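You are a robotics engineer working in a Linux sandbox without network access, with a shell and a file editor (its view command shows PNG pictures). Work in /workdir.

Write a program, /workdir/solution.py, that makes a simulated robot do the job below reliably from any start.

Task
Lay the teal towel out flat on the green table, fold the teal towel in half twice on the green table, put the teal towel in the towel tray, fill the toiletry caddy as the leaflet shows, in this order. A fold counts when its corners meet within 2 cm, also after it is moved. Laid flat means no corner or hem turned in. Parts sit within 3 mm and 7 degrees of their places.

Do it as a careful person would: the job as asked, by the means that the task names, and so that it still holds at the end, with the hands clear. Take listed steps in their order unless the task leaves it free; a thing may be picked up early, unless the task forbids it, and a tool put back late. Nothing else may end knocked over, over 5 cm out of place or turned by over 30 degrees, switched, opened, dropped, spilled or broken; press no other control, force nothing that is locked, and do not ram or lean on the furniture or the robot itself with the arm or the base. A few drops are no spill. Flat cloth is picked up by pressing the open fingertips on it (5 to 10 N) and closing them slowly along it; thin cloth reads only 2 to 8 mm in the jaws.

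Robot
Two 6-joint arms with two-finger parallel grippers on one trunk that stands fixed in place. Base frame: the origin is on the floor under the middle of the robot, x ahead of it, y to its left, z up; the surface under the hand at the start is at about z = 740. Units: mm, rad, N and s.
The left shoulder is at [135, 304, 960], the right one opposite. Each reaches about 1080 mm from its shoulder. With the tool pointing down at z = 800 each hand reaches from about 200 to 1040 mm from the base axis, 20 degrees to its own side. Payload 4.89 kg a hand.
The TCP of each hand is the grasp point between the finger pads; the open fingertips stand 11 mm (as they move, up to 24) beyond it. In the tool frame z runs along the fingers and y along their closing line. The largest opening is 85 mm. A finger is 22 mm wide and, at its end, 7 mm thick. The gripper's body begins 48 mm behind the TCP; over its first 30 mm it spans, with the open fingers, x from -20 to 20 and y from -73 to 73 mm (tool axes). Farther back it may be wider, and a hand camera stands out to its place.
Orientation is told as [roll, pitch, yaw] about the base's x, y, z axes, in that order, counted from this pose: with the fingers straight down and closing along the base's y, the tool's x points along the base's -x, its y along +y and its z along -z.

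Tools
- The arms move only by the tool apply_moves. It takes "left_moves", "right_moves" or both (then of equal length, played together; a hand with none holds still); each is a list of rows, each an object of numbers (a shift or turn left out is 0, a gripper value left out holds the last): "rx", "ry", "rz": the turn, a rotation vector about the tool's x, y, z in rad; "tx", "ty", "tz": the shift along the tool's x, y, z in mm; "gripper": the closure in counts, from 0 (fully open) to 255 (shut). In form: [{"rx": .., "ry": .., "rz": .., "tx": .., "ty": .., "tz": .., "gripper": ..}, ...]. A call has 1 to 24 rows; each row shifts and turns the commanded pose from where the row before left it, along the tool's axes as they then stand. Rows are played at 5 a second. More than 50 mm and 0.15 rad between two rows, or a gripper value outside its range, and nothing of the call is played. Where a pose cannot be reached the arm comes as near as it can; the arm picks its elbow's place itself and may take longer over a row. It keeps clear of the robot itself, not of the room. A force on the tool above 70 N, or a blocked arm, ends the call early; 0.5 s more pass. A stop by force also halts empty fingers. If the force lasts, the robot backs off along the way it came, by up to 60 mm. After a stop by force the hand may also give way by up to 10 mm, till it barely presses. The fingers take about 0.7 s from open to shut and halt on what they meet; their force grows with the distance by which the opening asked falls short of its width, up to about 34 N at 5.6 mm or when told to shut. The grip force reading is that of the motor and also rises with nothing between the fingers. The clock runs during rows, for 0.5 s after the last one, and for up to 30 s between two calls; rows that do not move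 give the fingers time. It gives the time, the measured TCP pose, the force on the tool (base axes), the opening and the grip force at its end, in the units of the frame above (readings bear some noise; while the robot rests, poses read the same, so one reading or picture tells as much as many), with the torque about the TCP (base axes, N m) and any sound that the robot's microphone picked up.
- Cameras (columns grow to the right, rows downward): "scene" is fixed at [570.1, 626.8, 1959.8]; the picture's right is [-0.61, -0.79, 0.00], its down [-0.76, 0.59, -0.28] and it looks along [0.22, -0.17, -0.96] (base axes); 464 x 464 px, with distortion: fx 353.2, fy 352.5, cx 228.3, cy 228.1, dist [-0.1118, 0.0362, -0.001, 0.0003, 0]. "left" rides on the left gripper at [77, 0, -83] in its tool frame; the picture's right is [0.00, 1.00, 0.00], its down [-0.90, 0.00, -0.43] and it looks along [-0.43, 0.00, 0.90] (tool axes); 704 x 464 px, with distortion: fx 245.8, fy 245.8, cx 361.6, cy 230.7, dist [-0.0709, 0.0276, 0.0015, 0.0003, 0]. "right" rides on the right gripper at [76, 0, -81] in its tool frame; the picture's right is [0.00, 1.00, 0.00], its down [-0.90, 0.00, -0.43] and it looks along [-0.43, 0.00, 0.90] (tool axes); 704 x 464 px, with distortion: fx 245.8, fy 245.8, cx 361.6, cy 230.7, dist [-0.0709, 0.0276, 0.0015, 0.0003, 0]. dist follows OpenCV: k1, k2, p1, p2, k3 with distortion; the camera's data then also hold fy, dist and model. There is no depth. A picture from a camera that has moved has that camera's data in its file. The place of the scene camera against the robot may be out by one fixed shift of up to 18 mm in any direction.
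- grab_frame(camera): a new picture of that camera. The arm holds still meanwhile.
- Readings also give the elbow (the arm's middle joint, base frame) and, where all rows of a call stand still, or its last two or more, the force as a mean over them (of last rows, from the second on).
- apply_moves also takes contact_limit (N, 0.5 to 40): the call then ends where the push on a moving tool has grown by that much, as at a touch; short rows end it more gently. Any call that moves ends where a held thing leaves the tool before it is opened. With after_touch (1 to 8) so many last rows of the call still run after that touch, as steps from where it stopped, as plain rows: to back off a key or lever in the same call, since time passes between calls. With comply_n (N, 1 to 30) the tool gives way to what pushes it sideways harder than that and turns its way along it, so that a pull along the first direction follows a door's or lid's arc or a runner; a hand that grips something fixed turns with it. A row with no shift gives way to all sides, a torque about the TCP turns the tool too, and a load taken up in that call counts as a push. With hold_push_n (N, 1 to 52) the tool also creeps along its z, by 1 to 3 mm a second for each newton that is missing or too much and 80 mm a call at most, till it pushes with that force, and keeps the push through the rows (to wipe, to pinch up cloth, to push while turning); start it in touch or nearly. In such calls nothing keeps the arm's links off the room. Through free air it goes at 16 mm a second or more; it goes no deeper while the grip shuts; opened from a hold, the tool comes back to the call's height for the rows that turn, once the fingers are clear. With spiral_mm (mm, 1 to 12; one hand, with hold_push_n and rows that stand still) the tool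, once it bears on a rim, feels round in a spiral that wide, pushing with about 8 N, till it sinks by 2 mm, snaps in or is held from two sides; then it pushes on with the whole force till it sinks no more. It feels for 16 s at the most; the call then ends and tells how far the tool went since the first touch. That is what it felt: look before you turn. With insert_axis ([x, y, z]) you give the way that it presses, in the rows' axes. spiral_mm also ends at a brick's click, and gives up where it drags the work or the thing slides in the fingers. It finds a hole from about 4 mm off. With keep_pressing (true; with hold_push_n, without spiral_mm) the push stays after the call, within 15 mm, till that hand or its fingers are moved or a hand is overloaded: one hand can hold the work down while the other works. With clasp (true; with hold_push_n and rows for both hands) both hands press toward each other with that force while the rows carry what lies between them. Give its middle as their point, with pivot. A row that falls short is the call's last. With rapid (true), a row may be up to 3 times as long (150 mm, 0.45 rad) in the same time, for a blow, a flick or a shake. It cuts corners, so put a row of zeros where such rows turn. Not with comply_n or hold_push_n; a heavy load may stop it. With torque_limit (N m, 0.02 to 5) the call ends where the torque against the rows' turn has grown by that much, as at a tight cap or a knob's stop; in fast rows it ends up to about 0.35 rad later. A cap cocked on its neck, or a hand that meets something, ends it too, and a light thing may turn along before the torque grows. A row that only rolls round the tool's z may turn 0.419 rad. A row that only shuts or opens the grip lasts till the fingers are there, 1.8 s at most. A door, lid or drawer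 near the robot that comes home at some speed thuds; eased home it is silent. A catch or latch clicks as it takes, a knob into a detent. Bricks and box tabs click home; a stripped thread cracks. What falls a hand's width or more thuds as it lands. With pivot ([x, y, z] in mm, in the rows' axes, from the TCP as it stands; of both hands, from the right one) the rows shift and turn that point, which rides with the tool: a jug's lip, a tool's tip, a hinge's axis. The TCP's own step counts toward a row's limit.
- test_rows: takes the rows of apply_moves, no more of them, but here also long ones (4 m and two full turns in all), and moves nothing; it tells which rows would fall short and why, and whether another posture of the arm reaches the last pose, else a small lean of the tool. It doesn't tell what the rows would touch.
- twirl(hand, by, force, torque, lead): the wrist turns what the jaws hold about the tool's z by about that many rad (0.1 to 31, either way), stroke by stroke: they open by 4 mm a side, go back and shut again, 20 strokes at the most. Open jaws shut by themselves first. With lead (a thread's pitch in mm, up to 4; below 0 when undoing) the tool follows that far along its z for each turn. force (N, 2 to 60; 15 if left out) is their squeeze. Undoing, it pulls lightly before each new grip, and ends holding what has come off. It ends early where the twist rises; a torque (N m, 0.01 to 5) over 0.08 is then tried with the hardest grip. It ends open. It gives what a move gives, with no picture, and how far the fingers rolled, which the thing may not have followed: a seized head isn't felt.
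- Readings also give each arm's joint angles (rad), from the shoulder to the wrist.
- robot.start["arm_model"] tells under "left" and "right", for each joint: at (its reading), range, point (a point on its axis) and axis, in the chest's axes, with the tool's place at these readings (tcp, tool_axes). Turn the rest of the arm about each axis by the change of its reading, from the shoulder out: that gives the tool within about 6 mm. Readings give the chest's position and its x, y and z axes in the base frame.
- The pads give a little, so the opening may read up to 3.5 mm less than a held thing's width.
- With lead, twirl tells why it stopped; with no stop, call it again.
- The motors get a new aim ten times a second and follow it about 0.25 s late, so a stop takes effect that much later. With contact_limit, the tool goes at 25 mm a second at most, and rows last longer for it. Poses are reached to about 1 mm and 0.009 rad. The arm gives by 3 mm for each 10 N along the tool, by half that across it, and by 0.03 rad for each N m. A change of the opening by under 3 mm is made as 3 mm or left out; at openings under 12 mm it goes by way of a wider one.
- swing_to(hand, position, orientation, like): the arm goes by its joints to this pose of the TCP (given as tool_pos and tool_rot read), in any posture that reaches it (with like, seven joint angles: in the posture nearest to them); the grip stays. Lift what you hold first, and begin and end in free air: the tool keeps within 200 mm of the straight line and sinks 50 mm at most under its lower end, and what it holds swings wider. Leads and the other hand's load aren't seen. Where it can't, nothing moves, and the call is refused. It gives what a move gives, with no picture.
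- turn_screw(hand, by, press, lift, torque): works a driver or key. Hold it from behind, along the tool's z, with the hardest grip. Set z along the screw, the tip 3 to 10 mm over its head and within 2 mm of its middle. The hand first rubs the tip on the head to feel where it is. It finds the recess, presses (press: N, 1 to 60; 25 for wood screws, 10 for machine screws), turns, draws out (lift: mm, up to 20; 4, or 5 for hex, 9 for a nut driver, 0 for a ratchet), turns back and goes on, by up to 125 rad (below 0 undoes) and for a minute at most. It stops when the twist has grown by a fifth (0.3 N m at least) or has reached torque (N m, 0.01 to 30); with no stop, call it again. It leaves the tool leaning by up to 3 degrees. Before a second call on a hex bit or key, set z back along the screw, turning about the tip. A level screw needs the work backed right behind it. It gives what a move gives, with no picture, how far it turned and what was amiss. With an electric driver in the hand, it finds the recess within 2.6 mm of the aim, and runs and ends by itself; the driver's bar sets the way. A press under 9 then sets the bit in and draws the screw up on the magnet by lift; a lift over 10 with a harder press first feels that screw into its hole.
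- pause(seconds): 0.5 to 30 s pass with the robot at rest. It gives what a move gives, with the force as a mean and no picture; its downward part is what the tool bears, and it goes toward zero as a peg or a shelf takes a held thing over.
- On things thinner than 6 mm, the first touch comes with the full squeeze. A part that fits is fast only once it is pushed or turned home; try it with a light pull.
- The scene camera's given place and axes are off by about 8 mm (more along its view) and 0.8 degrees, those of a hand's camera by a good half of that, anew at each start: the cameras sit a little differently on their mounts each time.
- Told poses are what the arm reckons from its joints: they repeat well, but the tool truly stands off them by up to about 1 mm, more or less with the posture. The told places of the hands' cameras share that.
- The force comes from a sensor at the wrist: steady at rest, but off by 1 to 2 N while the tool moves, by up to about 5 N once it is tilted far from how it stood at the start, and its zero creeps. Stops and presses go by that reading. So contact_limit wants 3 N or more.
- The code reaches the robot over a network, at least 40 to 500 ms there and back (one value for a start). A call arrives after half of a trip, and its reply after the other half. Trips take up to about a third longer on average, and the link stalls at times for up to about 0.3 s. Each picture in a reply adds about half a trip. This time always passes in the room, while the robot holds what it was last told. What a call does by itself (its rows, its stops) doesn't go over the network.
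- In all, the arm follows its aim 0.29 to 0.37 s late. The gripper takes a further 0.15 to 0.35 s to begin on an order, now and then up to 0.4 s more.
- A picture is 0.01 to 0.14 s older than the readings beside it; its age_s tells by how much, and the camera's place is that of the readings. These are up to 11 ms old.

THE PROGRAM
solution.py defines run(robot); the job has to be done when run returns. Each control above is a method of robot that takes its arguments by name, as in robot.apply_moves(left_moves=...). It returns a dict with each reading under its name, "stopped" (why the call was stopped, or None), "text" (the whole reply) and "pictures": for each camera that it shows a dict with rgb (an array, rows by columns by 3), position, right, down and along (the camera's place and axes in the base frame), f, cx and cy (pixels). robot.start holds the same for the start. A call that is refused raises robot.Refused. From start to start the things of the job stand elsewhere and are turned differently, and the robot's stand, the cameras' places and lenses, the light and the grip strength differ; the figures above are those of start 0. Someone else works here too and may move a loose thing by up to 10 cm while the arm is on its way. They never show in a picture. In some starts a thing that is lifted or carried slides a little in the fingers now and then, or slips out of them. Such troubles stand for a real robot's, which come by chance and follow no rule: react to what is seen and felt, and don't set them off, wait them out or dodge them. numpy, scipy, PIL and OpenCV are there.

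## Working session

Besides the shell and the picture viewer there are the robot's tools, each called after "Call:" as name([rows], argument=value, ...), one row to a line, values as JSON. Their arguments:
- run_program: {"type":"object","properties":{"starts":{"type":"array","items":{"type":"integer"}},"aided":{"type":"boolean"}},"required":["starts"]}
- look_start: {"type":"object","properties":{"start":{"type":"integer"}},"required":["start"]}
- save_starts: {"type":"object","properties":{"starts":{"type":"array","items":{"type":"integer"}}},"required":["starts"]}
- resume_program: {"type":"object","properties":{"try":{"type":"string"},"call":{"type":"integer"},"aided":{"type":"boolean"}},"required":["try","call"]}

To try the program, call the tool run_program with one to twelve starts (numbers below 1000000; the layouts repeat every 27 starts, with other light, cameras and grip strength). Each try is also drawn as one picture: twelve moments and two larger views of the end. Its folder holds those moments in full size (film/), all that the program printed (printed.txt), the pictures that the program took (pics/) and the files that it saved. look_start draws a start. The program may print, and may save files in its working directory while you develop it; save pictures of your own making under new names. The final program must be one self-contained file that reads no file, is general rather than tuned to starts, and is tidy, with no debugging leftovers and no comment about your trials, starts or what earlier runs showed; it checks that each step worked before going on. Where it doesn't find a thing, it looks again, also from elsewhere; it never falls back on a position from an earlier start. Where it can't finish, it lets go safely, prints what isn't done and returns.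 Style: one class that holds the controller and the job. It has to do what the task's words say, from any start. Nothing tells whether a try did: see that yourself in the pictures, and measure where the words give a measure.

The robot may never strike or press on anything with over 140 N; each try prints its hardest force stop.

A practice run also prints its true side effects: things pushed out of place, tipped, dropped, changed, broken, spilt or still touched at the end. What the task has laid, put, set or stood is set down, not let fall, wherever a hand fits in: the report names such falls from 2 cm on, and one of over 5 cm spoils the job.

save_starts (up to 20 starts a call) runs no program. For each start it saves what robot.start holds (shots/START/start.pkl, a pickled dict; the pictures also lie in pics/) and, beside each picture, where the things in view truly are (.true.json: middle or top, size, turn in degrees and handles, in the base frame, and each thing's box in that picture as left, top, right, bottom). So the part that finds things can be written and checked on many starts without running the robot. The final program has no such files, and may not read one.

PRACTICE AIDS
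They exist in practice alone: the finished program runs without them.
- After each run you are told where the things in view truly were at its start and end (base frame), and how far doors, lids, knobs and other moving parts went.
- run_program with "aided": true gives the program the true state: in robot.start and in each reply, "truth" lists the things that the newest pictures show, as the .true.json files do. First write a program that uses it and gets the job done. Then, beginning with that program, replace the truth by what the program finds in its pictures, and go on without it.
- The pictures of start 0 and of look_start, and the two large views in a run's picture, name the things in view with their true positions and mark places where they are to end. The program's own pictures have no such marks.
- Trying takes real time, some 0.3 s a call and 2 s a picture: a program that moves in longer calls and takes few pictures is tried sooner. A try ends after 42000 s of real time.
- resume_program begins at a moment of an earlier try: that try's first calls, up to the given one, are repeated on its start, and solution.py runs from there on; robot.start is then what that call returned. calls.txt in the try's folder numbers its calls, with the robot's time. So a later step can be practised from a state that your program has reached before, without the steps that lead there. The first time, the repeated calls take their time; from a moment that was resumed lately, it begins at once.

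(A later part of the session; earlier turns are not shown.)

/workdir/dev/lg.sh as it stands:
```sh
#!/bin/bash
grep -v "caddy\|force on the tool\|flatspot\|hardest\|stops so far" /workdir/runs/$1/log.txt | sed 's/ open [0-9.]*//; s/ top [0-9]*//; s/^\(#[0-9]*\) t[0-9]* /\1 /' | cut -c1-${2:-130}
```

Call:
run_program(starts=[0,1,7,9,12,13,15,16,18,20,22,26], aided=true)

```text
start 0: the program ran to its end; ended at 1191 s after 423 calls; force stops 0; side effects: none; picture: runs/035_start0/film.png
truly, at the start (base frame, mm): teal towel middle [816.0, 455.0, 764.0], its own corners [[929.0, 456.0, 743.0], [792.0, 402.0, 742.0], [774.0, 332.0, 749.0], [836.0, 606.0, 746.0]], 26% lying open; green table top [958.0, 315.0, 740.0], turned -135.0 degrees; towel tray inside top [1087.0, 709.0, 746.0], turned -140.0 degrees; toiletry caddy middle [656.0, 150.0, 759.0], turned -135.0 degrees; shampoo bottle middle [634.0, 284.0, 787.0], turned -135.0 degrees; conditioner bottle middle [497.0, 162.0, 787.0], turned -158.0 degrees; shower gel bottle middle [578.0, 228.0, 787.0], turned -135.0 degrees; body lotion bottle middle [460.0, 209.0, 787.0], turned -175.0 degrees; soap dish middle [585.0, 333.0, 759.0], turned -135.0 degrees; lavender soap middle [535.0, 383.0, 758.0], turned -135.0 degrees; cotton bud pot middle [533.0, 260.0, 774.0], turned -112.0 degrees; pot lid middle [456.0, 320.0, 757.0], turned -138.0 degrees; lip balm tin middle [400.0, 268.0, 760.0], turned -82.0 degrees; toiletries board middle [580.0, 226.0, 744.0], turned -135.0 degrees
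truly, at the end (base frame, mm): teal towel middle [808.0, 403.0, 743.0], its own corners [[1057.0, 359.0, 748.0], [767.0, 658.0, 744.0], [558.0, 446.0, 743.0], [850.0, 155.0, 759.0]], 100% lying open; green table top [958.0, 315.0, 740.0], turned -135.0 degrees; towel tray inside top [1087.0, 709.0, 746.0], turned -140.0 degrees; toiletry caddy middle [656.0, 150.0, 759.0], turned -135.0 degrees; shampoo bottle middle [634.0, 284.0, 787.0], turned -135.0 degrees; conditioner bottle middle [497.0, 162.0, 787.0], turned -158.0 degrees; shower gel bottle middle [578.0, 228.0, 787.0], turned -135.0 degrees; body lotion bottle middle [460.0, 209.0, 787.0], turned -175.0 degrees; soap dish middle [585.0, 333.0, 759.0], turned -135.0 degrees; lavender soap middle [535.0, 383.0, 758.0], turned -135.0 degrees; cotton bud pot middle [533.0, 260.0, 774.0], turned -112.0 degrees; pot lid middle [456.0, 320.0, 757.0], turned -138.0 degrees; lip balm tin middle [400.0, 268.0, 760.0], turned -82.0 degrees
RESULT flat t356
Trying again: the fingers did not catch the towel.
RESULT flat t393
RESULT fold1 v1 True box(211,306) t444 top-bottom [[0.0, -0.0], [1.0, -1.0]]
Trying again: the fingers caught only one layer.
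RESULT fold1 v1 True box(209,303) t505 top-bottom [[6.0, -11.0], [1.0, -3.0]]
RESULT fold2 v1 False box(163,210) t582 max 33 (2,12,13) (-13,-16,14) (2,13,19)
RESULT fold2 v1 False box(163,210) t587 max 33 (2,12,13) (-13,-16,14) (2,13,19)
Trying again: the fingers did not catch the towel.
Trying again: the towel's lowest corner did not come to lie open.
Trying again: an arm was held up.
Trying again: the towel's lowest corner did not come to lie open.
RESULT fetch
FAILED the towel does not lie folded in its tray

start 1: the program ran to its end; ended at 1363 s after 440 calls; force stops 0; side effects: none; picture: runs/035_start1/film.png
truly, at the start (base frame, mm): teal towel middle [851.0, 278.0, 765.0], its own corners [[964.0, 280.0, 743.0], [827.0, 225.0, 742.0], [810.0, 155.0, 750.0], [864.0, 405.0, 777.0]], 26% lying open; green table top [993.0, 138.0, 740.0], turned -135.0 degrees; towel tray inside top [1042.0, 469.0, 746.0], turned -111.0 degrees; toiletry caddy middle [656.0, -51.0, 759.0], turned -134.0 degrees; shampoo bottle middle [670.0, 107.0, 787.0], turned -135.0 degrees; conditioner bottle middle [558.0, -5.0, 787.0], turned -135.0 degrees; shower gel bottle middle [600.0, 67.0, 787.0], turned 122.0 degrees; body lotion bottle middle [506.0, 14.0, 787.0], turned 58.0 degrees; soap dish middle [620.0, 156.0, 759.0], turned -135.0 degrees; lavender soap middle [571.0, 206.0, 758.0], turned -135.0 degrees; cotton bud pot middle [554.0, 105.0, 774.0], turned 158.0 degrees; pot lid middle [515.0, 150.0, 757.0], turned -135.0 degrees; lip balm tin middle [453.0, 126.0, 760.0], turned 142.0 degrees; toiletries board middle [615.0, 50.0, 744.0], turned -135.0 degrees
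truly, at the end (base frame, mm): teal towel middle [831.0, 215.0, 743.0], its own corners [[788.0, 466.0, 743.0], [1080.0, 174.0, 744.0], [879.0, -34.0, 743.0], [582.0, 251.0, 743.0]], 100% lying open; green table top [993.0, 138.0, 740.0], turned -135.0 degrees; towel tray inside top [1042.0, 469.0, 746.0], turned -111.0 degrees; toiletry caddy middle [656.0, -51.0, 759.0], turned -134.0 degrees; shampoo bottle middle [670.0, 107.0, 787.0], turned -135.0 degrees; conditioner bottle middle [558.0, -5.0, 787.0], turned -135.0 degrees; shower gel bottle middle [600.0, 67.0, 787.0], turned 122.0 degrees; body lotion bottle middle [506.0, 14.0, 787.0], turned 58.0 degrees; soap dish middle [618.0, 154.0, 759.0], turned -135.0 degrees; lavender soap middle [571.0, 206.0, 758.0], turned -135.0 degrees; cotton bud pot middle [554.0, 105.0, 774.0], turned 158.0 degrees; pot lid middle [515.0, 150.0, 757.0], turned -135.0 degrees; lip balm tin middle [453.0, 126.0, 760.0], turned 142.0 degrees
Trying again: the fingers did not catch the towel.
Trying again: the towel's lowest corner did not come to lie open.
Trying again: an arm was held up.
RESULT flat t683
RESULT fold1 v2 True box(208,303) t740 top-bottom [[3.0, 1.0], [-5.0, 2.0]]
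Trying again: the fingers caught only one layer.
RESULT fold1 v2 True box(207,300) t806 top-bottom [[3.0, -1.0], [-4.0, -16.0]]
Trying again: the fingers caught only one layer.
RESULT fold1 v2 True box(207,302) t868 top-bottom [[3.0, -1.0], [-4.0, -14.0]]
Trying again: the fingers caught only one layer.
RESULT fold1 v2 True box(203,301) t928 top-bottom [[2.0, -1.0], [-4.0, -11.0]]
Trying again: the towel's lowest corner did not come to lie open.
RESULT fetch
Trying again: the fingers did not catch the towel.
FAILED the towel does not lie folded in its tray

start 7: the program ran to its end; ended at 2123 s after 718 calls; force stops 0; side effects: none; picture: runs/035_start7/film.png
truly, at the start (base frame, mm): teal towel middle [816.0, 455.0, 764.0], its own corners [[929.0, 456.0, 743.0], [792.0, 402.0, 742.0], [774.0, 332.0, 749.0], [836.0, 606.0, 746.0]], 26% lying open; green table top [958.0, 315.0, 740.0], turned -135.0 degrees; towel tray inside top [1061.0, 731.0, 746.0], turned -135.0 degrees; toiletry caddy middle [651.0, 149.0, 759.0], turned -133.0 degrees; shampoo bottle middle [625.0, 282.0, 787.0], turned -133.0 degrees; conditioner bottle middle [494.0, 172.0, 787.0], turned -76.0 degrees; shower gel bottle middle [563.0, 243.0, 787.0], turned -153.0 degrees; body lotion bottle middle [466.0, 215.0, 787.0], turned -133.0 degrees; soap dish middle [574.0, 330.0, 759.0], turned -133.0 degrees; lavender soap middle [523.0, 378.0, 758.0], turned -133.0 degrees; cotton bud pot middle [520.0, 272.0, 774.0], turned -133.0 degrees; pot lid middle [455.0, 313.0, 757.0], turned -53.0 degrees; lip balm tin middle [415.0, 263.0, 760.0], turned -133.0 degrees; toiletries board middle [572.0, 223.0, 744.0], turned -133.0 degrees
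truly, at the end (base frame, mm): teal towel middle [851.0, 357.0, 755.0], its own corners [[734.0, 485.0, 749.0], [872.0, 325.0, 782.0], [776.0, 298.0, 743.0], [755.0, 443.0, 743.0]], 33% lying open; green table top [958.0, 315.0, 740.0], turned -135.0 degrees; towel tray inside top [1061.0, 731.0, 746.0], turned -135.0 degrees; toiletry caddy middle [651.0, 149.0, 759.0], turned -133.0 degrees; shampoo bottle middle [625.0, 282.0, 787.0], turned -133.0 degrees; conditioner bottle middle [494.0, 172.0, 787.0], turned -76.0 degrees; shower gel bottle middle [563.0, 243.0, 787.0], turned -153.0 degrees; body lotion bottle middle [466.0, 215.0, 787.0], turned -133.0 degrees; soap dish middle [574.0, 330.0, 759.0], turned -133.0 degrees; lavender soap middle [523.0, 378.0, 758.0], turned -133.0 degrees; cotton bud pot middle [520.0, 272.0, 774.0], turned -133.0 degrees; pot lid middle [455.0, 313.0, 757.0], turned -53.0 degrees; lip balm tin middle [415.0, 263.0, 760.0], turned -133.0 degrees
Trying again: a corner of the towel is not where it should be.
Trying again: no diagonal of the towel was found.
Trying again: the fingers did not catch the towel.
Trying again: the towel's lowest corner did not come to lie open.
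RESULT fetch
Trying again: the towel's lowest corner did not come to lie open.
Trying again: the towel's lowest corner did not come to lie open.
Trying again: the towel's lowest corner did not come to lie open.
Trying again: the towel's lowest corner did not come to lie open.
RESULT fetch
Trying again: the towel slipped from the fingers.
Trying again: the towel's lowest corner did not come to lie open.
Trying again: the towel's lowest corner did not come to lie open.
Trying again: the towel's lowest corner did not come to lie open.
RESULT fetch
Trying again: an arm was held up.
FAILED the towel does not lie folded in its tray

start 9: the program ran to its end; ended at 1220 s after 414 calls; force stops 0; side effects: none; picture: runs/035_start9/film.png
truly, at the start (base frame, mm): teal towel middle [851.0, 349.0, 764.0], its own corners [[964.0, 350.0, 743.0], [827.0, 296.0, 742.0], [810.0, 226.0, 749.0], [872.0, 500.0, 746.0]], 26% lying open; green table top [993.0, 209.0, 740.0], turned -135.0 degrees; towel tray inside top [1063.0, 575.0, 746.0], turned -137.0 degrees; toiletry caddy middle [670.0, -3.0, 759.0], turned 135.0 degrees; shampoo bottle middle [670.0, 178.0, 787.0], turned -135.0 degrees; conditioner bottle middle [430.0, 167.0, 787.0], turned -70.0 degrees; shower gel bottle middle [614.0, 122.0, 787.0], turned -135.0 degrees; body lotion bottle middle [518.0, 103.0, 787.0], turned -35.0 degrees; soap dish middle [620.0, 227.0, 759.0], turned -135.0 degrees; lavender soap middle [571.0, 277.0, 758.0], turned -135.0 degrees; cotton bud pot middle [564.0, 171.0, 774.0], turned -135.0 degrees; pot lid middle [506.0, 235.0, 757.0], turned 156.0 degrees; lip balm tin middle [465.0, 124.0, 760.0], turned 33.0 degrees; toiletries board middle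 [615.0, 120.0, 744.0], turned -135.0 degrees
truly, at the end (base frame, mm): teal towel middle [919.0, 271.0, 758.0], its own corners [[896.0, 196.0, 764.0], [871.0, 334.0, 743.0], [788.0, 346.0, 743.0], [884.0, 182.0, 760.0]], 32% lying open; green table top [993.0, 209.0, 740.0], turned -135.0 degrees; towel tray inside top [1063.0, 575.0, 746.0], turned -137.0 degrees; toiletry caddy middle [670.0, -3.0, 759.0], turned 135.0 degrees; shampoo bottle middle [670.0, 178.0, 787.0], turned -135.0 degrees; conditioner bottle middle [430.0, 167.0, 787.0], turned -70.0 degrees; shower gel bottle middle [614.0, 122.0, 787.0], turned -135.0 degrees; body lotion bottle middle [518.0, 103.0, 787.0], turned -35.0 degrees; soap dish middle [620.0, 227.0, 759.0], turned -135.0 degrees; lavender soap middle [571.0, 277.0, 758.0], turned -135.0 degrees; cotton bud pot middle [564.0, 171.0, 774.0], turned -135.0 degrees; pot lid middle [506.0, 235.0, 757.0], turned 156.0 degrees; lip balm tin middle [465.0, 124.0, 760.0], turned 33.0 degrees
Trying again: the towel's lowest corner did not come to lie open.
Trying again: the fingers did not catch the towel.
Trying again: a corner of the towel is not where it should be.
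Trying again: an arm was held up.
RESULT fetch
Trying again: the towel's lowest corner did not come to lie open.
Trying again: the towel's lowest corner did not come to lie open.
Trying again: the hands do not hold a diagonal of the towel.
Trying again: the fingers did not catch the towel.
RESULT fetch
Trying again: no diagonal of the towel was found.
Trying again: the towel's lowest corner did not come to lie open.
FAILED the towel does not lie folded in its tray

start 12: the program ran to its end; ended at 1437 s after 505 calls; force stops 0; side effects: none; picture: runs/035_start12/film.png
truly, at the start (base frame, mm): teal towel middle [851.0, 278.0, 764.0], its own corners [[964.0, 280.0, 743.0], [827.0, 225.0, 742.0], [810.0, 155.0, 749.0], [872.0, 429.0, 746.0]], 26% lying open; green table top [993.0, 138.0, 740.0], turned -135.0 degrees; towel tray inside top [1104.0, 468.0, 746.0], turned -163.0 degrees; toiletry caddy middle [726.0, 9.0, 759.0], turned 47.0 degrees; shampoo bottle middle [670.0, 107.0, 787.0], turned -135.0 degrees; conditioner bottle middle [578.0, -52.0, 787.0], turned -100.0 degrees; shower gel bottle middle [614.0, 51.0, 787.0], turned -135.0 degrees; body lotion bottle middle [507.0, 21.0, 787.0], turned 30.0 degrees; soap dish middle [620.0, 156.0, 759.0], turned -135.0 degrees; lavender soap middle [571.0, 206.0, 758.0], turned -135.0 degrees; cotton bud pot middle [564.0, 100.0, 774.0], turned -135.0 degrees; pot lid middle [515.0, 150.0, 757.0], turned -135.0 degrees; lip balm tin middle [463.0, 105.0, 760.0], turned 67.0 degrees; toiletries board middle [615.0, 49.0, 744.0], turned -135.0 degrees
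truly, at the end (base frame, mm): teal towel middle [901.0, 235.0, 760.0], its own corners [[760.0, 342.0, 744.0], [912.0, 158.0, 743.0], [997.0, 118.0, 743.0], [915.0, 320.0, 743.0]], 29% lying open; green table top [993.0, 138.0, 740.0], turned -135.0 degrees; towel tray inside top [1104.0, 468.0, 746.0], turned -163.0 degrees; toiletry caddy middle [726.0, 9.0, 759.0], turned 47.0 degrees; shampoo bottle middle [670.0, 107.0, 787.0], turned -135.0 degrees; conditioner bottle middle [578.0, -52.0, 787.0], turned -100.0 degrees; shower gel bottle middle [614.0, 51.0, 787.0], turned -135.0 degrees; body lotion bottle middle [507.0, 21.0, 787.0], turned 30.0 degrees; soap dish middle [620.0, 156.0, 759.0], turned -135.0 degrees; lavender soap middle [571.0, 206.0, 758.0], turned -135.0 degrees; cotton bud pot middle [564.0, 100.0, 774.0], turned -135.0 degrees; pot lid middle [515.0, 150.0, 757.0], turned -135.0 degrees; lip balm tin middle [463.0, 105.0, 760.0], turned 67.0 degrees
RESULT flat t374
RESULT fold1 v0 True box(207,307) t427 top-bottom [[6.0, 1.0], [6.0, 4.0]]
RESULT fold2 v0 False box(147,217) t513 max 18 (13,-1,6) (13,1,15) (13,13,23)
RESULT fold2 v0 False box(148,216) t519 max 18 (13,-1,6) (13,1,15) (13,13,23)
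Trying again: the towel slipped from the fingers.
Trying again: the towel's lowest corner did not come to lie open.
RESULT flat t872
RESULT fold1 v1 True box(207,302) t926 top-bottom [[3.0, 7.0], [-1.0, 16.0]]
Trying again: the fingers caught only one layer.
RESULT fold1 v1 True box(203,302) t987 top-bottom [[2.0, 2.0], [-1.0, 9.0]]
Trying again: the fingers caught only one layer.
RESULT fold1 v1 True box(203,301) t1043 top-bottom [[1.0, 1.0], [-1.0, 4.0]]
Trying again: the fingers caught only one layer.
RESULT fold1 v1 True box(202,300) t1098 top-bottom [[1.0, 3.0], [-2.0, 5.0]]
Trying again: the fingers did not catch the towel.
RESULT fetch
Trying again: the fingers met something other than the towel.
Trying again: the towel's lowest corner did not come to lie open.
FAILED the towel does not lie folded in its tray

start 13: the program ran to its end; ended at 1167 s after 381 calls; force stops 0; side effects: none; picture: runs/035_start13/film.png
truly, at the start (base frame, mm): teal towel middle [816.0, 455.0, 764.0], its own corners [[929.0, 456.0, 743.0], [792.0, 402.0, 742.0], [774.0, 332.0, 749.0], [836.0, 606.0, 746.0]], 26% lying open; green table top [958.0, 315.0, 740.0], turned -135.0 degrees; towel tray inside top [1056.0, 699.0, 746.0], turned -130.0 degrees; toiletry caddy middle [656.0, 150.0, 759.0], turned -135.0 degrees; shampoo bottle middle [634.0, 284.0, 787.0], turned -135.0 degrees; conditioner bottle middle [426.0, 168.0, 755.0], turned -54.0 degrees; shower gel bottle middle [578.0, 228.0, 787.0], turned -135.0 degrees; body lotion bottle middle [543.0, 182.0, 787.0], turned 100.0 degrees; soap dish middle [585.0, 333.0, 759.0], turned -135.0 degrees; lavender soap middle [535.0, 383.0, 758.0], turned -135.0 degrees; cotton bud pot middle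 [529.0, 277.0, 774.0], turned -135.0 degrees; pot lid middle [474.0, 338.0, 757.0], turned -75.0 degrees; lip balm tin middle [431.0, 257.0, 760.0], turned 171.0 degrees; toiletries board middle [580.0, 226.0, 744.0], turned -135.0 degrees
truly, at the end (base frame, mm): teal towel middle [915.0, 323.0, 770.0], its own corners [[947.0, 400.0, 744.0], [867.0, 371.0, 777.0], [860.0, 249.0, 743.0], [995.0, 251.0, 799.0]], 18% lying open; green table top [958.0, 315.0, 740.0], turned -135.0 degrees; towel tray inside top [1056.0, 699.0, 746.0], turned -130.0 degrees; toiletry caddy middle [656.0, 150.0, 759.0], turned -135.0 degrees; shampoo bottle middle [634.0, 284.0, 787.0], turned -135.0 degrees; conditioner bottle middle [426.0, 168.0, 755.0], turned -54.0 degrees; shower gel bottle middle [578.0, 228.0, 787.0], turned -135.0 degrees; body lotion bottle middle [543.0, 182.0, 787.0], turned 100.0 degrees; soap dish middle [585.0, 333.0, 759.0], turned -135.0 degrees; lavender soap middle [533.0, 352.0, 758.0], turned -134.0 degrees; cotton bud pot middle [529.0, 277.0, 774.0], turned -135.0 degrees; pot lid middle [474.0, 338.0, 757.0], turned -75.0 degrees; lip balm tin middle [431.0, 257.0, 760.0], turned 171.0 degrees
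RESULT MOVED #91 lavender soap [-2.0, -31.0, 0.0]
Trying again: an arm was held up.
RESULT flat t448
Trying again: the fingers did not catch the towel.
RESULT flat t488
RESULT fold1 v0 True box(208,305) t544 top-bottom [[12.0, 2.0], [1.0, 1.0]]
RESULT fold2 v0 False box(151,214) t637 max 13 (3,-10,6) (9,-4,14) (1,3,23)
RESULT fold2 v0 False box(151,219) t643 max 13 (3,-10,6) (9,-4,14) (1,3,23)
Trying again: the fingers did not catch the towel.
Trying again: the towel's lowest corner did not come to lie open.
Trying again: the towel's lowest corner did not come to lie open.
Trying again: the towel's lowest corner did not come to lie open.
RESULT fetch
FAILED the towel does not lie folded in its tray

start 15: the program ran to its end; ended at 1218 s after 446 calls; force stops 0; side effects: none; picture: runs/035_start15/film.png
truly, at the start (base frame, mm): teal towel middle [887.0, 242.0, 764.0], its own corners [[1000.0, 244.0, 743.0], [863.0, 189.0, 742.0], [845.0, 120.0, 749.0], [907.0, 394.0, 746.0]], 26% lying open; green table top [1029.0, 103.0, 740.0], turned -135.0 degrees; towel tray inside top [1115.0, 445.0, 746.0], turned -162.0 degrees; toiletry caddy middle [763.0, -48.0, 759.0], turned -145.0 degrees; shampoo bottle middle [685.0, 39.0, 787.0], turned 114.0 degrees; conditioner bottle middle [578.0, -52.0, 787.0], turned -107.0 degrees; shower gel bottle middle [625.0, -13.0, 787.0], turned 1.0 degrees; body lotion bottle middle [549.0, 31.0, 787.0], turned -157.0 degrees; soap dish middle [649.0, 116.0, 759.0], turned -137.0 degrees; lavender soap middle [582.0, 155.0, 758.0], turned 118.0 degrees; cotton bud pot middle [591.0, 62.0, 774.0], turned -137.0 degrees; pot lid middle [543.0, 113.0, 757.0], turned -137.0 degrees; lip balm tin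 middle [485.0, 59.0, 760.0], turned -137.0 degrees; toiletries board middle [640.0, 9.0, 744.0], turned -137.0 degrees
truly, at the end (base frame, mm): teal towel middle [1108.0, 469.0, 758.0], its own corners [[1008.0, 532.0, 767.0], [997.0, 526.0, 765.0], [993.0, 512.0, 756.0], [998.0, 521.0, 749.0]], 27% lying open; green table top [1029.0, 103.0, 740.0], turned -135.0 degrees; towel tray inside top [1115.0, 445.0, 746.0], turned -162.0 degrees; toiletry caddy middle [763.0, -48.0, 759.0], turned -145.0 degrees; shampoo bottle middle [685.0, 39.0, 787.0], turned 114.0 degrees; conditioner bottle middle [578.0, -52.0, 787.0], turned -107.0 degrees; shower gel bottle middle [625.0, -13.0, 787.0], turned 1.0 degrees; body lotion bottle middle [549.0, 31.0, 787.0], turned -157.0 degrees; soap dish middle [649.0, 116.0, 759.0], turned -137.0 degrees; lavender soap middle [582.0, 155.0, 758.0], turned 118.0 degrees; cotton bud pot middle [591.0, 62.0, 774.0], turned -137.0 degrees; pot lid middle [543.0, 113.0, 757.0], turned -137.0 degrees; lip balm tin middle [485.0, 59.0, 760.0], turned -137.0 degrees
Trying again: a corner of the towel is not where it should be.
RESULT flat t577
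RESULT fold1 v1 True box(211,305) t631 top-bottom [[1.0, -5.0], [-2.0, -6.0]]
RESULT fold2 v1 False box(164,212) t714 max 38 (-11,-16,4) (4,15,13) (8,18,18)
RESULT fold2 v1 False box(166,212) t719 max 38 (-11,-16,4) (4,15,13) (8,18,18)
Trying again: the fingers did not catch the towel.
Trying again: the towel's lowest corner did not come to lie open.
RESULT flat t1008
RESULT fold1 v0 True box(210,303) t1059 top-bottom [[4.0, -4.0], [-1.0, -0.0]]
RESULT fold2 v0 True box(152,207) t1139 max 15 (-4,-11,8) (1,-5,16) (3,3,20)
RESULT fold2 v0 True box(157,204) t1201 max 25 (-10,3,7) (3,-4,16) (15,-1,18)
RESULT towel done t1205

start 16: the program ran to its end; ended at 1541 s after 528 calls; force stops 0; side effects: none; picture: runs/035_start16/film.png
truly, at the start (base frame, mm): teal towel middle [887.0, 243.0, 764.0], its own corners [[1000.0, 244.0, 743.0], [863.0, 190.0, 742.0], [845.0, 120.0, 749.0], [907.0, 394.0, 746.0]], 26% lying open; green table top [1029.0, 103.0, 740.0], turned -135.0 degrees; towel tray inside top [1111.0, 481.0, 746.0], turned -115.0 degrees; toiletry caddy middle [679.0, -137.0, 759.0], turned -140.0 degrees; shampoo bottle middle [655.0, 110.0, 787.0], turned 79.0 degrees; conditioner bottle middle [623.0, -23.0, 787.0], turned -148.0 degrees; shower gel bottle middle [789.0, -22.0, 787.0], turned -44.0 degrees; body lotion bottle middle [518.0, -4.0, 787.0], turned -161.0 degrees; soap dish middle [600.0, 60.0, 759.0], turned 53.0 degrees; lavender soap middle [606.0, 171.0, 758.0], turned -135.0 degrees; cotton bud pot middle [729.0, 11.0, 774.0], turned 41.0 degrees; pot lid middle [535.0, 110.0, 757.0], turned -161.0 degrees; lip balm tin middle [494.0, 59.0, 760.0], turned -135.0 degrees; toiletries board middle [651.0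, 14.0, 744.0], turned -135.0 degrees
truly, at the end (base frame, mm): teal towel middle [901.0, 138.0, 757.0], its own corners [[967.0, 213.0, 756.0], [791.0, 178.0, 751.0], [898.0, 219.0, 743.0], [984.0, 106.0, 753.0]], 31% lying open; green table top [1029.0, 103.0, 740.0], turned -135.0 degrees; towel tray inside top [1111.0, 481.0, 746.0], turned -115.0 degrees; toiletry caddy middle [679.0, -137.0, 759.0], turned -140.0 degrees; shampoo bottle middle [655.0, 110.0, 787.0], turned 79.0 degrees; conditioner bottle middle [623.0, -23.0, 787.0], turned -148.0 degrees; shower gel bottle middle [789.0, -22.0, 787.0], turned -44.0 degrees; body lotion bottle middle [518.0, -4.0, 787.0], turned -161.0 degrees; soap dish middle [600.0, 60.0, 759.0], turned 53.0 degrees; lavender soap middle [606.0, 171.0, 758.0], turned -135.0 degrees; cotton bud pot middle [729.0, 11.0, 774.0], turned 41.0 degrees; pot lid middle [535.0, 110.0, 757.0], turned -161.0 degrees; lip balm tin middle [494.0, 59.0, 760.0], turned -135.0 degrees
RESULT flat t227
RESULT fold1 v2 True box(210,304) t277 top-bottom [[5.0, -2.0], [-1.0, -3.0]]
RESULT fold2 v2 True box(148,209) t357 max 11 (-1,-11,10) (2,-5,15) (2,-1,21)
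RESULT fold2 v2 True box(149,209) t362 max 11 (-1,-11,10) (2,-5,15) (2,-1,21)
Trying again: the towel's lowest corner did not come to lie open.
Trying again: the hands do not hold a diagonal of the towel.
Trying again: the towel's lowest corner did not come to lie open.
Trying again: the fingers did not catch the towel.
RESULT fetch
Trying again: the towel's lowest corner did not come to lie open.
Trying again: the towel's lowest corner did not come to lie open.
Trying again: the towel slipped from the fingers.
Trying again: the fingers did not catch the towel.
RESULT fetch
Trying again: the hands do not hold a diagonal of the towel.
Trying again: the towel's lowest corner did not come to lie open.
FAILED the towel does not lie folded in its tray

start 18: the program ran to its end; ended at 1849 s after 644 calls; force stops 0; side effects: none; picture: runs/035_start18/film.png
truly, at the start (base frame, mm): teal towel middle [816.0, 455.0, 764.0], its own corners [[929.0, 456.0, 743.0], [792.0, 402.0, 742.0], [774.0, 332.0, 749.0], [836.0, 606.0, 746.0]], 26% lying open; green table top [958.0, 315.0, 740.0], turned -135.0 degrees; towel tray inside top [1056.0, 618.0, 746.0], turned -154.0 degrees; toiletry caddy middle [656.0, 150.0, 759.0], turned -135.0 degrees; shampoo bottle middle [634.0, 284.0, 787.0], turned -135.0 degrees; conditioner bottle middle [523.0, 172.0, 787.0], turned -135.0 degrees; shower gel bottle middle [582.0, 241.0, 787.0], turned -173.0 degrees; body lotion bottle middle [473.0, 221.0, 787.0], turned -135.0 degrees; soap dish middle [585.0, 333.0, 759.0], turned -135.0 degrees; lavender soap middle [500.0, 371.0, 758.0], turned -156.0 degrees; cotton bud pot middle [529.0, 277.0, 774.0], turned -135.0 degrees; pot lid middle [470.0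, 301.0, 757.0], turned 59.0 degrees; lip balm tin middle [407.0, 252.0, 760.0], turned -51.0 degrees; toiletries board middle [580.0, 226.0, 744.0], turned -135.0 degrees
truly, at the end (base frame, mm): teal towel middle [793.0, 406.0, 743.0], its own corners [[542.0, 442.0, 746.0], [843.0, 160.0, 746.0], [1046.0, 369.0, 744.0], [747.0, 656.0, 743.0]], 100% lying open; green table top [958.0, 315.0, 740.0], turned -135.0 degrees; towel tray inside top [1056.0, 618.0, 746.0], turned -154.0 degrees; toiletry caddy middle [656.0, 150.0, 759.0], turned -135.0 degrees; shampoo bottle middle [634.0, 284.0, 787.0], turned -135.0 degrees; conditioner bottle middle [523.0, 172.0, 787.0], turned -135.0 degrees; shower gel bottle middle [582.0, 241.0, 787.0], turned -173.0 degrees; body lotion bottle middle [473.0, 221.0, 787.0], turned -135.0 degrees; soap dish middle [585.0, 333.0, 759.0], turned -135.0 degrees; lavender soap middle [500.0, 371.0, 758.0], turned -156.0 degrees; cotton bud pot middle [529.0, 277.0, 774.0], turned -135.0 degrees; pot lid middle [470.0, 301.0, 757.0], turned 59.0 degrees; lip balm tin middle [407.0, 252.0, 760.0], turned -51.0 degrees
RESULT flat t224
RESULT fold1 v0 True box(207,307) t272 top-bottom [[11.0, 7.0], [2.0, 2.0]]
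RESULT fold2 v0 False box(150,217) t351 max 26 (23,-4,6) (25,6,14) (11,16,21)
RESULT fold2 v0 False box(150,219) t356 max 26 (23,-4,6) (25,6,14) (11,16,21)
Trying again: the fingers did not catch the towel.
Trying again: the towel's lowest corner did not come to lie open.
Trying again: the towel's lowest corner did not come to lie open.
Trying again: the towel's lowest corner did not come to lie open.
RESULT fetch
Trying again: the fingers did not catch the towel.
Trying again: the towel's lowest corner did not come to lie open.
Trying again: a corner of the towel is not where it should be.
Trying again: no diagonal of the towel was found.
RESULT fetch
Trying again: a corner of the towel is not where it should be.
FAILED the towel does not lie folded in its tray

start 20: the program ran to its end; ended at 1112 s after 509 calls; force stops 0; side effects: none; picture: runs/035_start20/film.png
truly, at the start (base frame, mm): teal towel middle [887.0, 243.0, 764.0], its own corners [[1000.0, 244.0, 743.0], [863.0, 190.0, 742.0], [845.0, 120.0, 750.0], [903.0, 384.0, 761.0]], 26% lying open; green table top [1029.0, 103.0, 740.0], turned -135.0 degrees; towel tray inside top [1095.0, 436.0, 746.0], turned -113.0 degrees; toiletry caddy middle [721.0, -70.0, 759.0], turned -137.0 degrees; shampoo bottle middle [703.0, 64.0, 787.0], turned -137.0 degrees; conditioner bottle middle [588.0, -44.0, 787.0], turned -137.0 degrees; shower gel bottle middle [416.0, 26.0, 755.0], turned 132.0 degrees; body lotion bottle middle [523.0, -12.0, 787.0], turned -132.0 degrees; soap dish middle [655.0, 115.0, 759.0], turned -137.0 degrees; lavender soap middle [669.0, 18.0, 758.0], turned -62.0 degrees; cotton bud pot middle [598.0, 61.0, 774.0], turned -137.0 degrees; pot lid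 middle [550.0, 112.0, 757.0], turned -137.0 degrees; lip balm tin middle [518.0, 63.0, 760.0], turned -165.0 degrees; toiletries board middle [647.0, 9.0, 744.0], turned -137.0 degrees
truly, at the end (base frame, mm): teal towel middle [1088.0, 441.0, 761.0], its own corners [[983.0, 397.0, 767.0], [973.0, 390.0, 759.0], [982.0, 378.0, 749.0], [997.0, 392.0, 749.0]], 26% lying open; green table top [1029.0, 103.0, 740.0], turned -135.0 degrees; towel tray inside top [1099.0, 437.0, 746.0], turned -113.0 degrees; toiletry caddy middle [722.0, -70.0, 759.0], turned -137.0 degrees; shampoo bottle middle [799.0, -46.0, 797.0], turned -136.0 degrees; conditioner bottle middle [764.0, -79.0, 797.0], turned -138.0 degrees; shower gel bottle middle [728.0, -111.0, 797.0], turned -138.0 degrees; body lotion bottle middle [693.0, -145.0, 797.0], turned -138.0 degrees; soap dish middle [747.0, -9.0, 769.0], turned -136.0 degrees; lavender soap middle [747.0, -9.0, 781.0], turned -136.0 degrees; cotton bud pot middle [693.0, -59.0, 784.0], turned -138.0 degrees; pot lid middle [693.0, -60.0, 810.0], turned -138.0 degrees; lip balm tin middle [651.0, -100.0, 770.0], turned -123.0 degrees
RESULT MOVED #46 towel tray inside [4.0, 1.0, 0.0]
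RESULT MOVED #46 towel tray [4.0, 1.0, 0.0]
RESULT flat t345
RESULT fold1 v1 True box(207,304) t392 top-bottom [[4.0, 1.0], [5.0, 2.0]]
RESULT fold2 v1 True box(153,213) t475 max 13 (2,-12,6) (4,-12,14) (-1,-4,22)
RESULT fold2 v1 True box(150,212) t539 max 24 (-21,-1,0) (-18,-16,10) (-6,-13,18)
RESULT towel done t543
RESULT nudge soap
RESULT misplaced [] t1106

start 22: the program ran to its end; ended at 1795 s after 625 calls; force stops 0; side effects: none; picture: runs/035_start22/film.png
truly, at the start (base frame, mm): teal towel middle [816.0, 455.0, 764.0], its own corners [[929.0, 456.0, 743.0], [792.0, 402.0, 742.0], [774.0, 332.0, 749.0], [836.0, 606.0, 746.0]], 26% lying open; green table top [958.0, 315.0, 740.0], turned -135.0 degrees; towel tray inside top [1060.0, 661.0, 746.0], turned -118.0 degrees; toiletry caddy middle [714.0, 178.0, 759.0], turned 64.0 degrees; shampoo bottle middle [634.0, 284.0, 787.0], turned -135.0 degrees; conditioner bottle middle [543.0, 116.0, 787.0], turned -21.0 degrees; shower gel bottle middle [578.0, 228.0, 787.0], turned -135.0 degrees; body lotion bottle middle [491.0, 226.0, 787.0], turned -167.0 degrees; soap dish middle [585.0, 333.0, 759.0], turned -135.0 degrees; lavender soap middle [525.0, 383.0, 758.0], turned 160.0 degrees; cotton bud pot middle [529.0, 277.0, 774.0], turned -135.0 degrees; pot lid middle [479.0, 327.0, 757.0], turned -135.0 degrees; lip balm tin middle [454.0, 272.0, 760.0], turned -59.0 degrees; toiletries board middle [580.0, 226.0, 744.0], turned -135.0 degrees
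truly, at the end (base frame, mm): teal towel middle [844.0, 381.0, 758.0], its own corners [[817.0, 518.0, 743.0], [884.0, 328.0, 753.0], [871.0, 299.0, 757.0], [787.0, 478.0, 743.0]], 28% lying open; green table top [958.0, 315.0, 740.0], turned -135.0 degrees; towel tray inside top [1060.0, 661.0, 746.0], turned -118.0 degrees; toiletry caddy middle [706.0, 193.0, 759.0], turned 65.0 degrees; shampoo bottle middle [634.0, 284.0, 787.0], turned -135.0 degrees; conditioner bottle middle [543.0, 116.0, 787.0], turned -21.0 degrees; shower gel bottle middle [574.0, 243.0, 787.0], turned -134.0 degrees; body lotion bottle middle [485.0, 219.0, 787.0], turned -167.0 degrees; soap dish middle [585.0, 333.0, 759.0], turned -135.0 degrees; lavender soap middle [525.0, 383.0, 758.0], turned 160.0 degrees; cotton bud pot middle [529.0, 277.0, 774.0], turned -135.0 degrees; pot lid middle [479.0, 327.0, 757.0], turned -135.0 degrees; lip balm tin middle [454.0, 272.0, 760.0], turned -59.0 degrees
Trying again: no diagonal of the towel was found.
Trying again: the towel's lowest corner did not come to lie open.
Trying again: the towel's lowest corner did not come to lie open.
Trying again: no diagonal of the towel was found.
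RESULT fetch
Trying again: the towel's lowest corner did not come to lie open.
RESULT flat t1036
RESULT fold1 v3 True box(209,306) t1087 top-bottom [[1.0, 3.0], [-3.0, -1.0]]
RESULT MOVED #394 shower gel bottle [-4.0, 15.0, 0.0]
RESULT #394 hardest press of base, trunk or arm so far: 74 N
Trying again: an arm was held up.
RESULT fold1 v3 False box(202,218) t1170 top-bottom [[-7.0, -13.0], [-21.0, 78.0]]
RESULT fold1 v3 False box(199,218) t1175 top-bottom [[-7.0, -13.0], [-21.0, 78.0]]
RESULT flat t1359
RESULT fold1 v3 True box(209,306) t1408 top-bottom [[7.0, -3.0], [2.0, -1.0]]
Trying again: the fingers caught only one layer.
RESULT fold1 v3 True box(206,304) t1470 top-bottom [[6.0, -6.0], [3.0, -3.0]]
RESULT MOVED #535 body lotion bottle [-6.0, -7.0, 0.0]
RESULT MOVED #538 toiletry caddy [-8.0, 15.0, 0.0]
RESULT #538 hardest press of base, trunk or arm so far: 103 N
Trying again: an arm was held up.
RESULT fold1 v3 False box(155,234) t1556 top-bottom [[-10.0, -16.0], [0.0, -37.0]]
RESULT fold1 v3 False box(146,239) t1560 top-bottom [[-10.0, -16.0], [0.0, -37.0]]
Trying again: the towel's lowest corner did not come to lie open.
FAILED the towel does not lie folded in its tray

start 26: the program ran to its end; ended at 1230 s after 582 calls; force stops 0; side effects: none; picture: runs/035_start26/film.png
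truly, at the start (base frame, mm): teal towel middle [816.0, 455.0, 764.0], its own corners [[929.0, 457.0, 743.0], [792.0, 402.0, 742.0], [774.0, 332.0, 749.0], [836.0, 606.0, 746.0]], 26% lying open; green table top [958.0, 315.0, 740.0], turned -135.0 degrees; towel tray inside top [1080.0, 692.0, 746.0], turned -143.0 degrees; toiletry caddy middle [656.0, 150.0, 759.0], turned -135.0 degrees; shampoo bottle middle [634.0, 284.0, 787.0], turned -135.0 degrees; conditioner bottle middle [495.0, 97.0, 755.0], turned -37.0 degrees; shower gel bottle middle [578.0, 228.0, 787.0], turned -135.0 degrees; body lotion bottle middle [462.0, 205.0, 787.0], turned 77.0 degrees; soap dish middle [585.0, 333.0, 759.0], turned -135.0 degrees; lavender soap middle [535.0, 383.0, 758.0], turned -135.0 degrees; cotton bud pot middle [486.0, 341.0, 774.0], turned 41.0 degrees; pot lid middle [443.0, 298.0, 757.0], turned 148.0 degrees; lip balm tin middle [414.0, 238.0, 760.0], turned 131.0 degrees; toiletries board middle [580.0, 226.0, 744.0], turned -135.0 degrees
truly, at the end (base frame, mm): teal towel middle [1075.0, 715.0, 763.0], its own corners [[961.0, 704.0, 749.0], [972.0, 701.0, 749.0], [970.0, 728.0, 764.0], [962.0, 726.0, 751.0]], 24% lying open; green table top [958.0, 315.0, 740.0], turned -135.0 degrees; towel tray inside top [1080.0, 692.0, 746.0], turned -143.0 degrees; toiletry caddy middle [656.0, 150.0, 759.0], turned -135.0 degrees; shampoo bottle middle [732.0, 176.0, 797.0], turned -134.0 degrees; conditioner bottle middle [699.0, 142.0, 797.0], turned -136.0 degrees; shower gel bottle middle [664.0, 108.0, 797.0], turned -138.0 degrees; body lotion bottle middle [630.0, 75.0, 797.0], turned -134.0 degrees; soap dish middle [679.0, 212.0, 769.0], turned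 -135.0 degrees; lavender soap middle [680.0, 212.0, 781.0], turned -136.0 degrees; cotton bud pot middle [628.0, 159.0, 784.0], turned 41.0 degrees; pot lid middle [627.0, 159.0, 810.0], turned 148.0 degrees; lip balm tin middle [586.0, 118.0, 770.0], turned 116.0 degrees
Trying again: a corner of the towel is not where it should be.
RESULT flat t407
RESULT fold1 v2 True box(209,305) t456 top-bottom [[3.0, -1.0], [-1.0, -1.0]]
RESULT fold2 v2 True box(152,210) t535 max 17 (-2,-11,5) (8,1,9) (2,6,17)
RESULT fold2 v2 True box(159,185) t592 max 27 (6,10,0) (16,-15,2) (23,-11,15)
RESULT towel done t596
RESULT misplaced [] t1224
```

```bash
cd /workdir; for s in 7 9 15 22 26 13 0; do echo == $s; dev/lg.sh 035_start$s 150 | sed -n '5,200p' | grep -v "area" | awk '/Trying|RESULT flat/{print; exit} {print}' | head -32; done
```

```text
== 7
#43 SEE (81,302,3) (-55,244,2) (-117,281,9) (120,130,6)
#47 pinch l(108,141,3) o5.9 | x53 l0.00
#51  carry l(-205,82,589) | (-248,-12,336) (-141,128,96) (-171,168,207) (-207,80,587)
#53  carry l(200,175,170) | (101,143,3) (-124,148,2) (-131,218,3) (200,175,167)
#56 tail (-165,127) f7 in -5 d 420
#61 pinch r(-136,115,10) o5.6 | x160 l0.46
#64  carry r(-248,126,381) l(123,-11,380) | (22,-51,151) (-285,155,290) (-199,127,288) (120,-14,379)
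#65  tauten 395 -> 454 (83,-3,168) (-269,157,286) (-185,105,302) (175,-34,379)
#66  carry r(-162,361,56) l(254,209,55) | (90,50,4) (-230,310,12) (-124,310,3) (251,205,53)
#68  letgo (86,52,4) (-230,310,12) (-142,305,3) (223,218,3)
#72 NEAR (-107,125) (86,52,4) (-230,310,12) (-142,305,3) (223,218,3)
Trying again: a corner of the towel is not where it should be.
== 9
#42 SEE (69,301,3) (-66,242,2) (-127,280,9) (110,130,6)
#46 pinch l(98,140,3) o5.2 | x54 l0.00
#50  carry l(-200,81,590) | (-188,2,330) (-143,115,93) (-176,154,206) (-203,84,590)
#52  carry l(202,177,172) | (162,143,5) (-103,104,3) (-140,222,3) (199,179,172)
#58  carry l(-202,80,589) | (-148,96,329) (-218,67,93) (-283,53,208) (-198,76,591)
#60  carry l(201,174,170) | (82,247,3) (-166,89,9) (-15,74,6) (204,169,172)
Trying again: the towel's lowest corner did not come to lie open.
== 15
#42 SEE (78,302,3) (-58,244,2) (-119,280,9) (118,130,6)
#46 pinch l(106,141,3) o5.5 | x54 l0.00
#50  carry l(-199,82,589) | (-235,-16,336) (-146,111,91) (-186,165,203) (-201,82,589)
#52  carry l(206,175,172) | (102,122,3) (-109,166,3) (-121,259,3) (205,175,170)
#55 tail (-141,131) f10 in 57 d 403
#59 pinch r(-126,147,11) o8.2 | x-169 l0.04
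#62  carry r(-226,125,379) l(128,-4,380) | (21,-58,170) (-207,121,359) (-193,151,288) (128,-7,379)
#63  tauten 377 -> 430 (76,-16,176) (-204,118,358) (-167,139,299) (179,-26,378)
#64  carry r(-142,361,55) l(255,217,57) | (90,69,4) (-121,355,32) (-109,338,4) (255,214,56)
#66  letgo (87,72,3) (-121,356,32) (-113,333,5) (226,243,9)
#70 NEAR (-86,125) (87,72,3) (-121,356,32) (-113,333,5) (226,243,9)
Trying again: a corner of the towel is not where it should be.
== 22
#43 SEE (88,301,3) (-47,242,2) (-109,279,9) (128,129,6)
#47 pinch l(117,139,3) o5.5 | x54 l0.00
#51  carry l(-182,83,589) | (-154,14,330) (-119,118,95) (-153,153,206) (-184,84,589)
#53  carry l(219,175,170) | (128,135,4) (-99,108,3) (-123,227,3) (217,177,169)
#56 tail (-112,92) f8 in 69 d 410
#59  carry l(21,301,40) | (120,138,10) (-99,108,3) (-124,227,3) (21,297,40)
#61  letgo (120,138,11) (-99,108,3) (-124,227,3) (23,387,3)
#66 pinch l(-109,113,10) o6.7 | x-64 l0.00
#69  carry l(-182,81,590) | (-226,19,204) (-174,35,478) (-223,176,567) (-172,136,171)
#71  carry l(219,175,171) | (-87,164,51) (147,159,67) (137,201,121) (-40,224,39)
#76  carry l(-182,82,590) | (-207,177,204) (-210,132,458) (-202,-1,546) (-181,67,172)
#78  carry l(220,175,170) | (2,272,3) (262,240,47) (270,133,96) (-64,163,3)
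#80 tail (-83,116) f9 in 57 d 375
#82  carry l(21,301,40) | (3,273,3) (128,324,13) (-26,262,15) (-63,164,3)
#84  letgo (3,273,3) (128,324,13) (-26,262,15) (-63,164,3)
#88 pinch l(-74,136,6) o6.7 | x100 l0.00
#91  carry l(-181,81,590) | (-266,132,425) (-164,146,145) (-177,50,193) (-173,44,547)
#93  carry l(219,178,170) | (117,265,44) (-83,202,19) (-36,156,3) (229,144,126)
#95 tail (-87,202) f9 in 30 d 347
#97  carry l(21,299,40) | (119,281,20) (-83,203,21) (-36,156,3) (29,255,21)
#99  letgo (120,281,19) (-83,203,21) (-36,156,3) (31,243,23)
Trying again: no diagonal of the towel was found.
== 26
#43 SEE (57,301,3) (-78,243,2) (-141,280,9) (97,130,6)
#47 pinch l(86,140,3) o5.2 | x53 l0.00
#51  carry l(-216,81,590) | (-168,20,334) (-162,131,96) (-189,144,207) (-217,82,589)
#53  carry l(187,176,170) | (99,123,3) (-123,110,3) (-151,213,20) (186,177,169)
#56 tail (-179,159) f7 in -9 d 410
#60 pinch r(-152,146,11) o7.3 | x-31 l0.51
#63  carry r(-269,125,380) l(93,-7,380) | (20,31,149) (-331,130,318) (-196,119,261) (91,-9,380)
#64  tauten 385 -> 472 (62,3,185) (-297,137,301) (-173,92,260) (174,-39,379)
#65  carry r(-184,360,56) l(252,203,56) | (90,86,3) (-235,331,3) (-124,259,3) (250,201,56)
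#67  letgo (85,97,3) (-240,329,3) (-144,256,3) (206,245,28)
#71 NEAR (-128,125) (85,97,3) (-240,329,3) (-144,256,3) (206,245,28)
Trying again: a corner of the towel is not where it should be.
== 13
#43 SEE (71,302,3) (-64,244,2) (-126,281,9) (110,130,6)
#47 pinch l(99,140,3) o6.1 | x53 l0.00
#51  carry l(-201,81,592) | (-228,151,353) (-222,50,98) (-144,88,208) (-204,83,597)
#53  carry l(204,175,171) | (119,271,3) (-185,81,3) (-15,181,3) (200,176,175)
#56 tail (-186,81) f4 in 34 d 459
#60 pinch r(-165,90,9) o4.0 | x166 l0.41
#63  carry r(-255,124,380) l(151,-23,381) | (-1,-83,209) (-271,127,376) (-155,34,152) (151,-24,387)
#64  tauten 432 -> 498 (57,-62,222) (-271,127,376) (-107,58,178) (212,-48,387)
#65  carry r(-170,360,55) l(286,194,55) | (92,76,3) (-185,359,52) (-84,127,3) (285,192,61)
#67  letgo (90,81,3) (-185,359,52) (-90,127,3) (271,223,9)
#71 NEAR (-116,125) (90,81,3) (-185,359,52) (-90,127,3) (271,223,9)
      found [-90.2 127.3] f3
#75 pinch l(-85,146,3) o6.7 | x-69 l0.00
#76  carry l(77,140,455) r(-150,140,460) | (-186,197,74) (-157,126,461) (90,139,452) (85,195,65)
#77  carry r(-153,-85,424) l(73,-84,425) | (-132,24,47) (-162,-96,424) (85,-88,420) (107,-50,35)
#78  tauten 226 -> 250 (-156,11,43) (-188,-96,424) (84,-88,420) (90,-44,34)
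#79  carry r(-172,215,105) l(73,216,105) | (-216,-2,-121) (-176,201,106) (86,216,101) (79,-1,-134)
#80   drape {'lead': -4.9, 'roll': 1.6, 'width': 243.9}
#81  carry r(-172,427,14) l(72,431,12) | (-217,63,5) (-172,412,15) (86,431,9) (80,47,3)
#83  letgo (-218,62,6) (-169,467,5) (89,463,8) (80,47,3)
#88 SEE (-218,62,6) (-169,467,5) (89,463,8) (80,47,3)
#90 NEAR (81,45) (-218,62,6) (-169,467,5) (89,463,8) (80,47,3)
      found [80.8 44.2] f6
RESULT MOVED #91 lavender soap [-2.0, -31.0, 0.0]
#94 pinch r(-201,68,7) o5.1 l(66,56,5) o6.1 | x-21 l0.28 x-2 l0.00
    #95 stopped in row 4 (right hand): the held thing left the tool; the comma | stopped in row 4 (right hand): the held thing left the tool; the comm
#95  carry r(-205,91,77) OFF(11,-7,-201) l(66,80,78) OFF(10,-10,-202) | (-195,49,8) (-198,464,3) (96,447,8) (79,78,75)
Trying again: an arm was held up.
== 0
#42 SEE (69,301,3) (-65,242,2) (-128,278,9) (110,129,6)
#46 pinch l(98,140,3) o5.3 | x54 l0.00
#50  carry l(-202,81,589) | (-164,18,331) (-146,123,94) (-187,149,205) (-203,82,589)
#52  carry l(202,174,170) | (137,129,4) (-110,111,3) (-137,220,15) (201,175,169)
#55 tail (-126,92) f6 in 68 d 406
#58  carry l(21,301,40) | (117,133,21) (-110,111,3) (-138,220,15) (20,298,40)
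#60  letgo (117,133,20) (-110,111,3) (-138,220,15) (1,390,3)
#65 pinch l(-122,112,10) o6.9 | x-64 l0.00
#68  carry l(-202,78,590) | (-248,108,182) (-192,32,479) (-280,98,557) (-121,118,220)
#70  carry l(201,177,169) | (-117,222,7) (154,152,53) (138,217,117) (48,200,3)
#72 tail (-117,224) f6 in -20 d 353
#75  carry l(21,299,40) | (-118,221,5) (52,370,13) (-45,226,35) (47,200,2)
#77  letgo (-118,221,5) (52,373,7) (-47,219,9) (47,200,2)
#82 pinch l(-99,213,4) o5.3 | x-63 l0.00
#85  carry l(-201,82,591) | (-210,96,591) (-225,132,209) (-136,46,109) (-169,34,364)
#87  carry l(203,175,171) | (193,188,171) (-39,214,10) (-120,75,3) (67,142,14)
#92  carry l(-200,82,591) | (-189,66,595) (-182,26,208) (-296,113,111) (-229,143,360)
#94  carry l(202,178,170) | (211,159,174) (-20,153,3) (-214,145,3) (159,330,3)
#96 tail (-215,146) f6 in -13 d 458
#100 pinch r(-187,149,6) o5.3 | x-172 l0.28
#102  carry r(-257,126,380) l(149,-24,380) | (133,-33,387) (-112,97,147) (-281,131,387) (60,36,168)
#103  tauten 433 -> 500 (196,-56,386) (-71,81,187) (-281,131,386) (74,23,206)
#104  carry r(-172,360,55) l(290,192,55) | (276,179,57) (-47,161,3) (-196,360,62) (102,121,3)
#106  letgo (295,230,18) (-47,158,3) (-195,359,63) (97,113,7)
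#110 NEAR (-116,125) (295,230,18) (-47,158,3) (-195,359,63) (97,113,7)
      found [-39.5 139.2] f12
#114 pinch l(-42,158,5) o7.1 | x-51 l0.00
#115  carry l(74,140,455) r(-151,141,460) | (149,182,106) (71,139,456) (-167,131,471) (-120,86,72)
#116  carry r(-153,-85,425) l(73,-85,426) | (163,-59,76) (69,-85,427) (-174,-90,431) (-127,-84,35)
    #117 None | right hand out of reach, approached as far as the arm can: row 10 (row 10: the arm would meet the other arm; short by 5.0 mm and 0.035
#117  tauten 226 -> 268 (146,-113,72) (69,-85,427) (-214,-92,435) (-146,-107,37)
#118  carry r(-191,216,106) l(73,217,105) | (142,-9,-95) (69,217,107) (-198,204,122) (-148,-10,-126)
```

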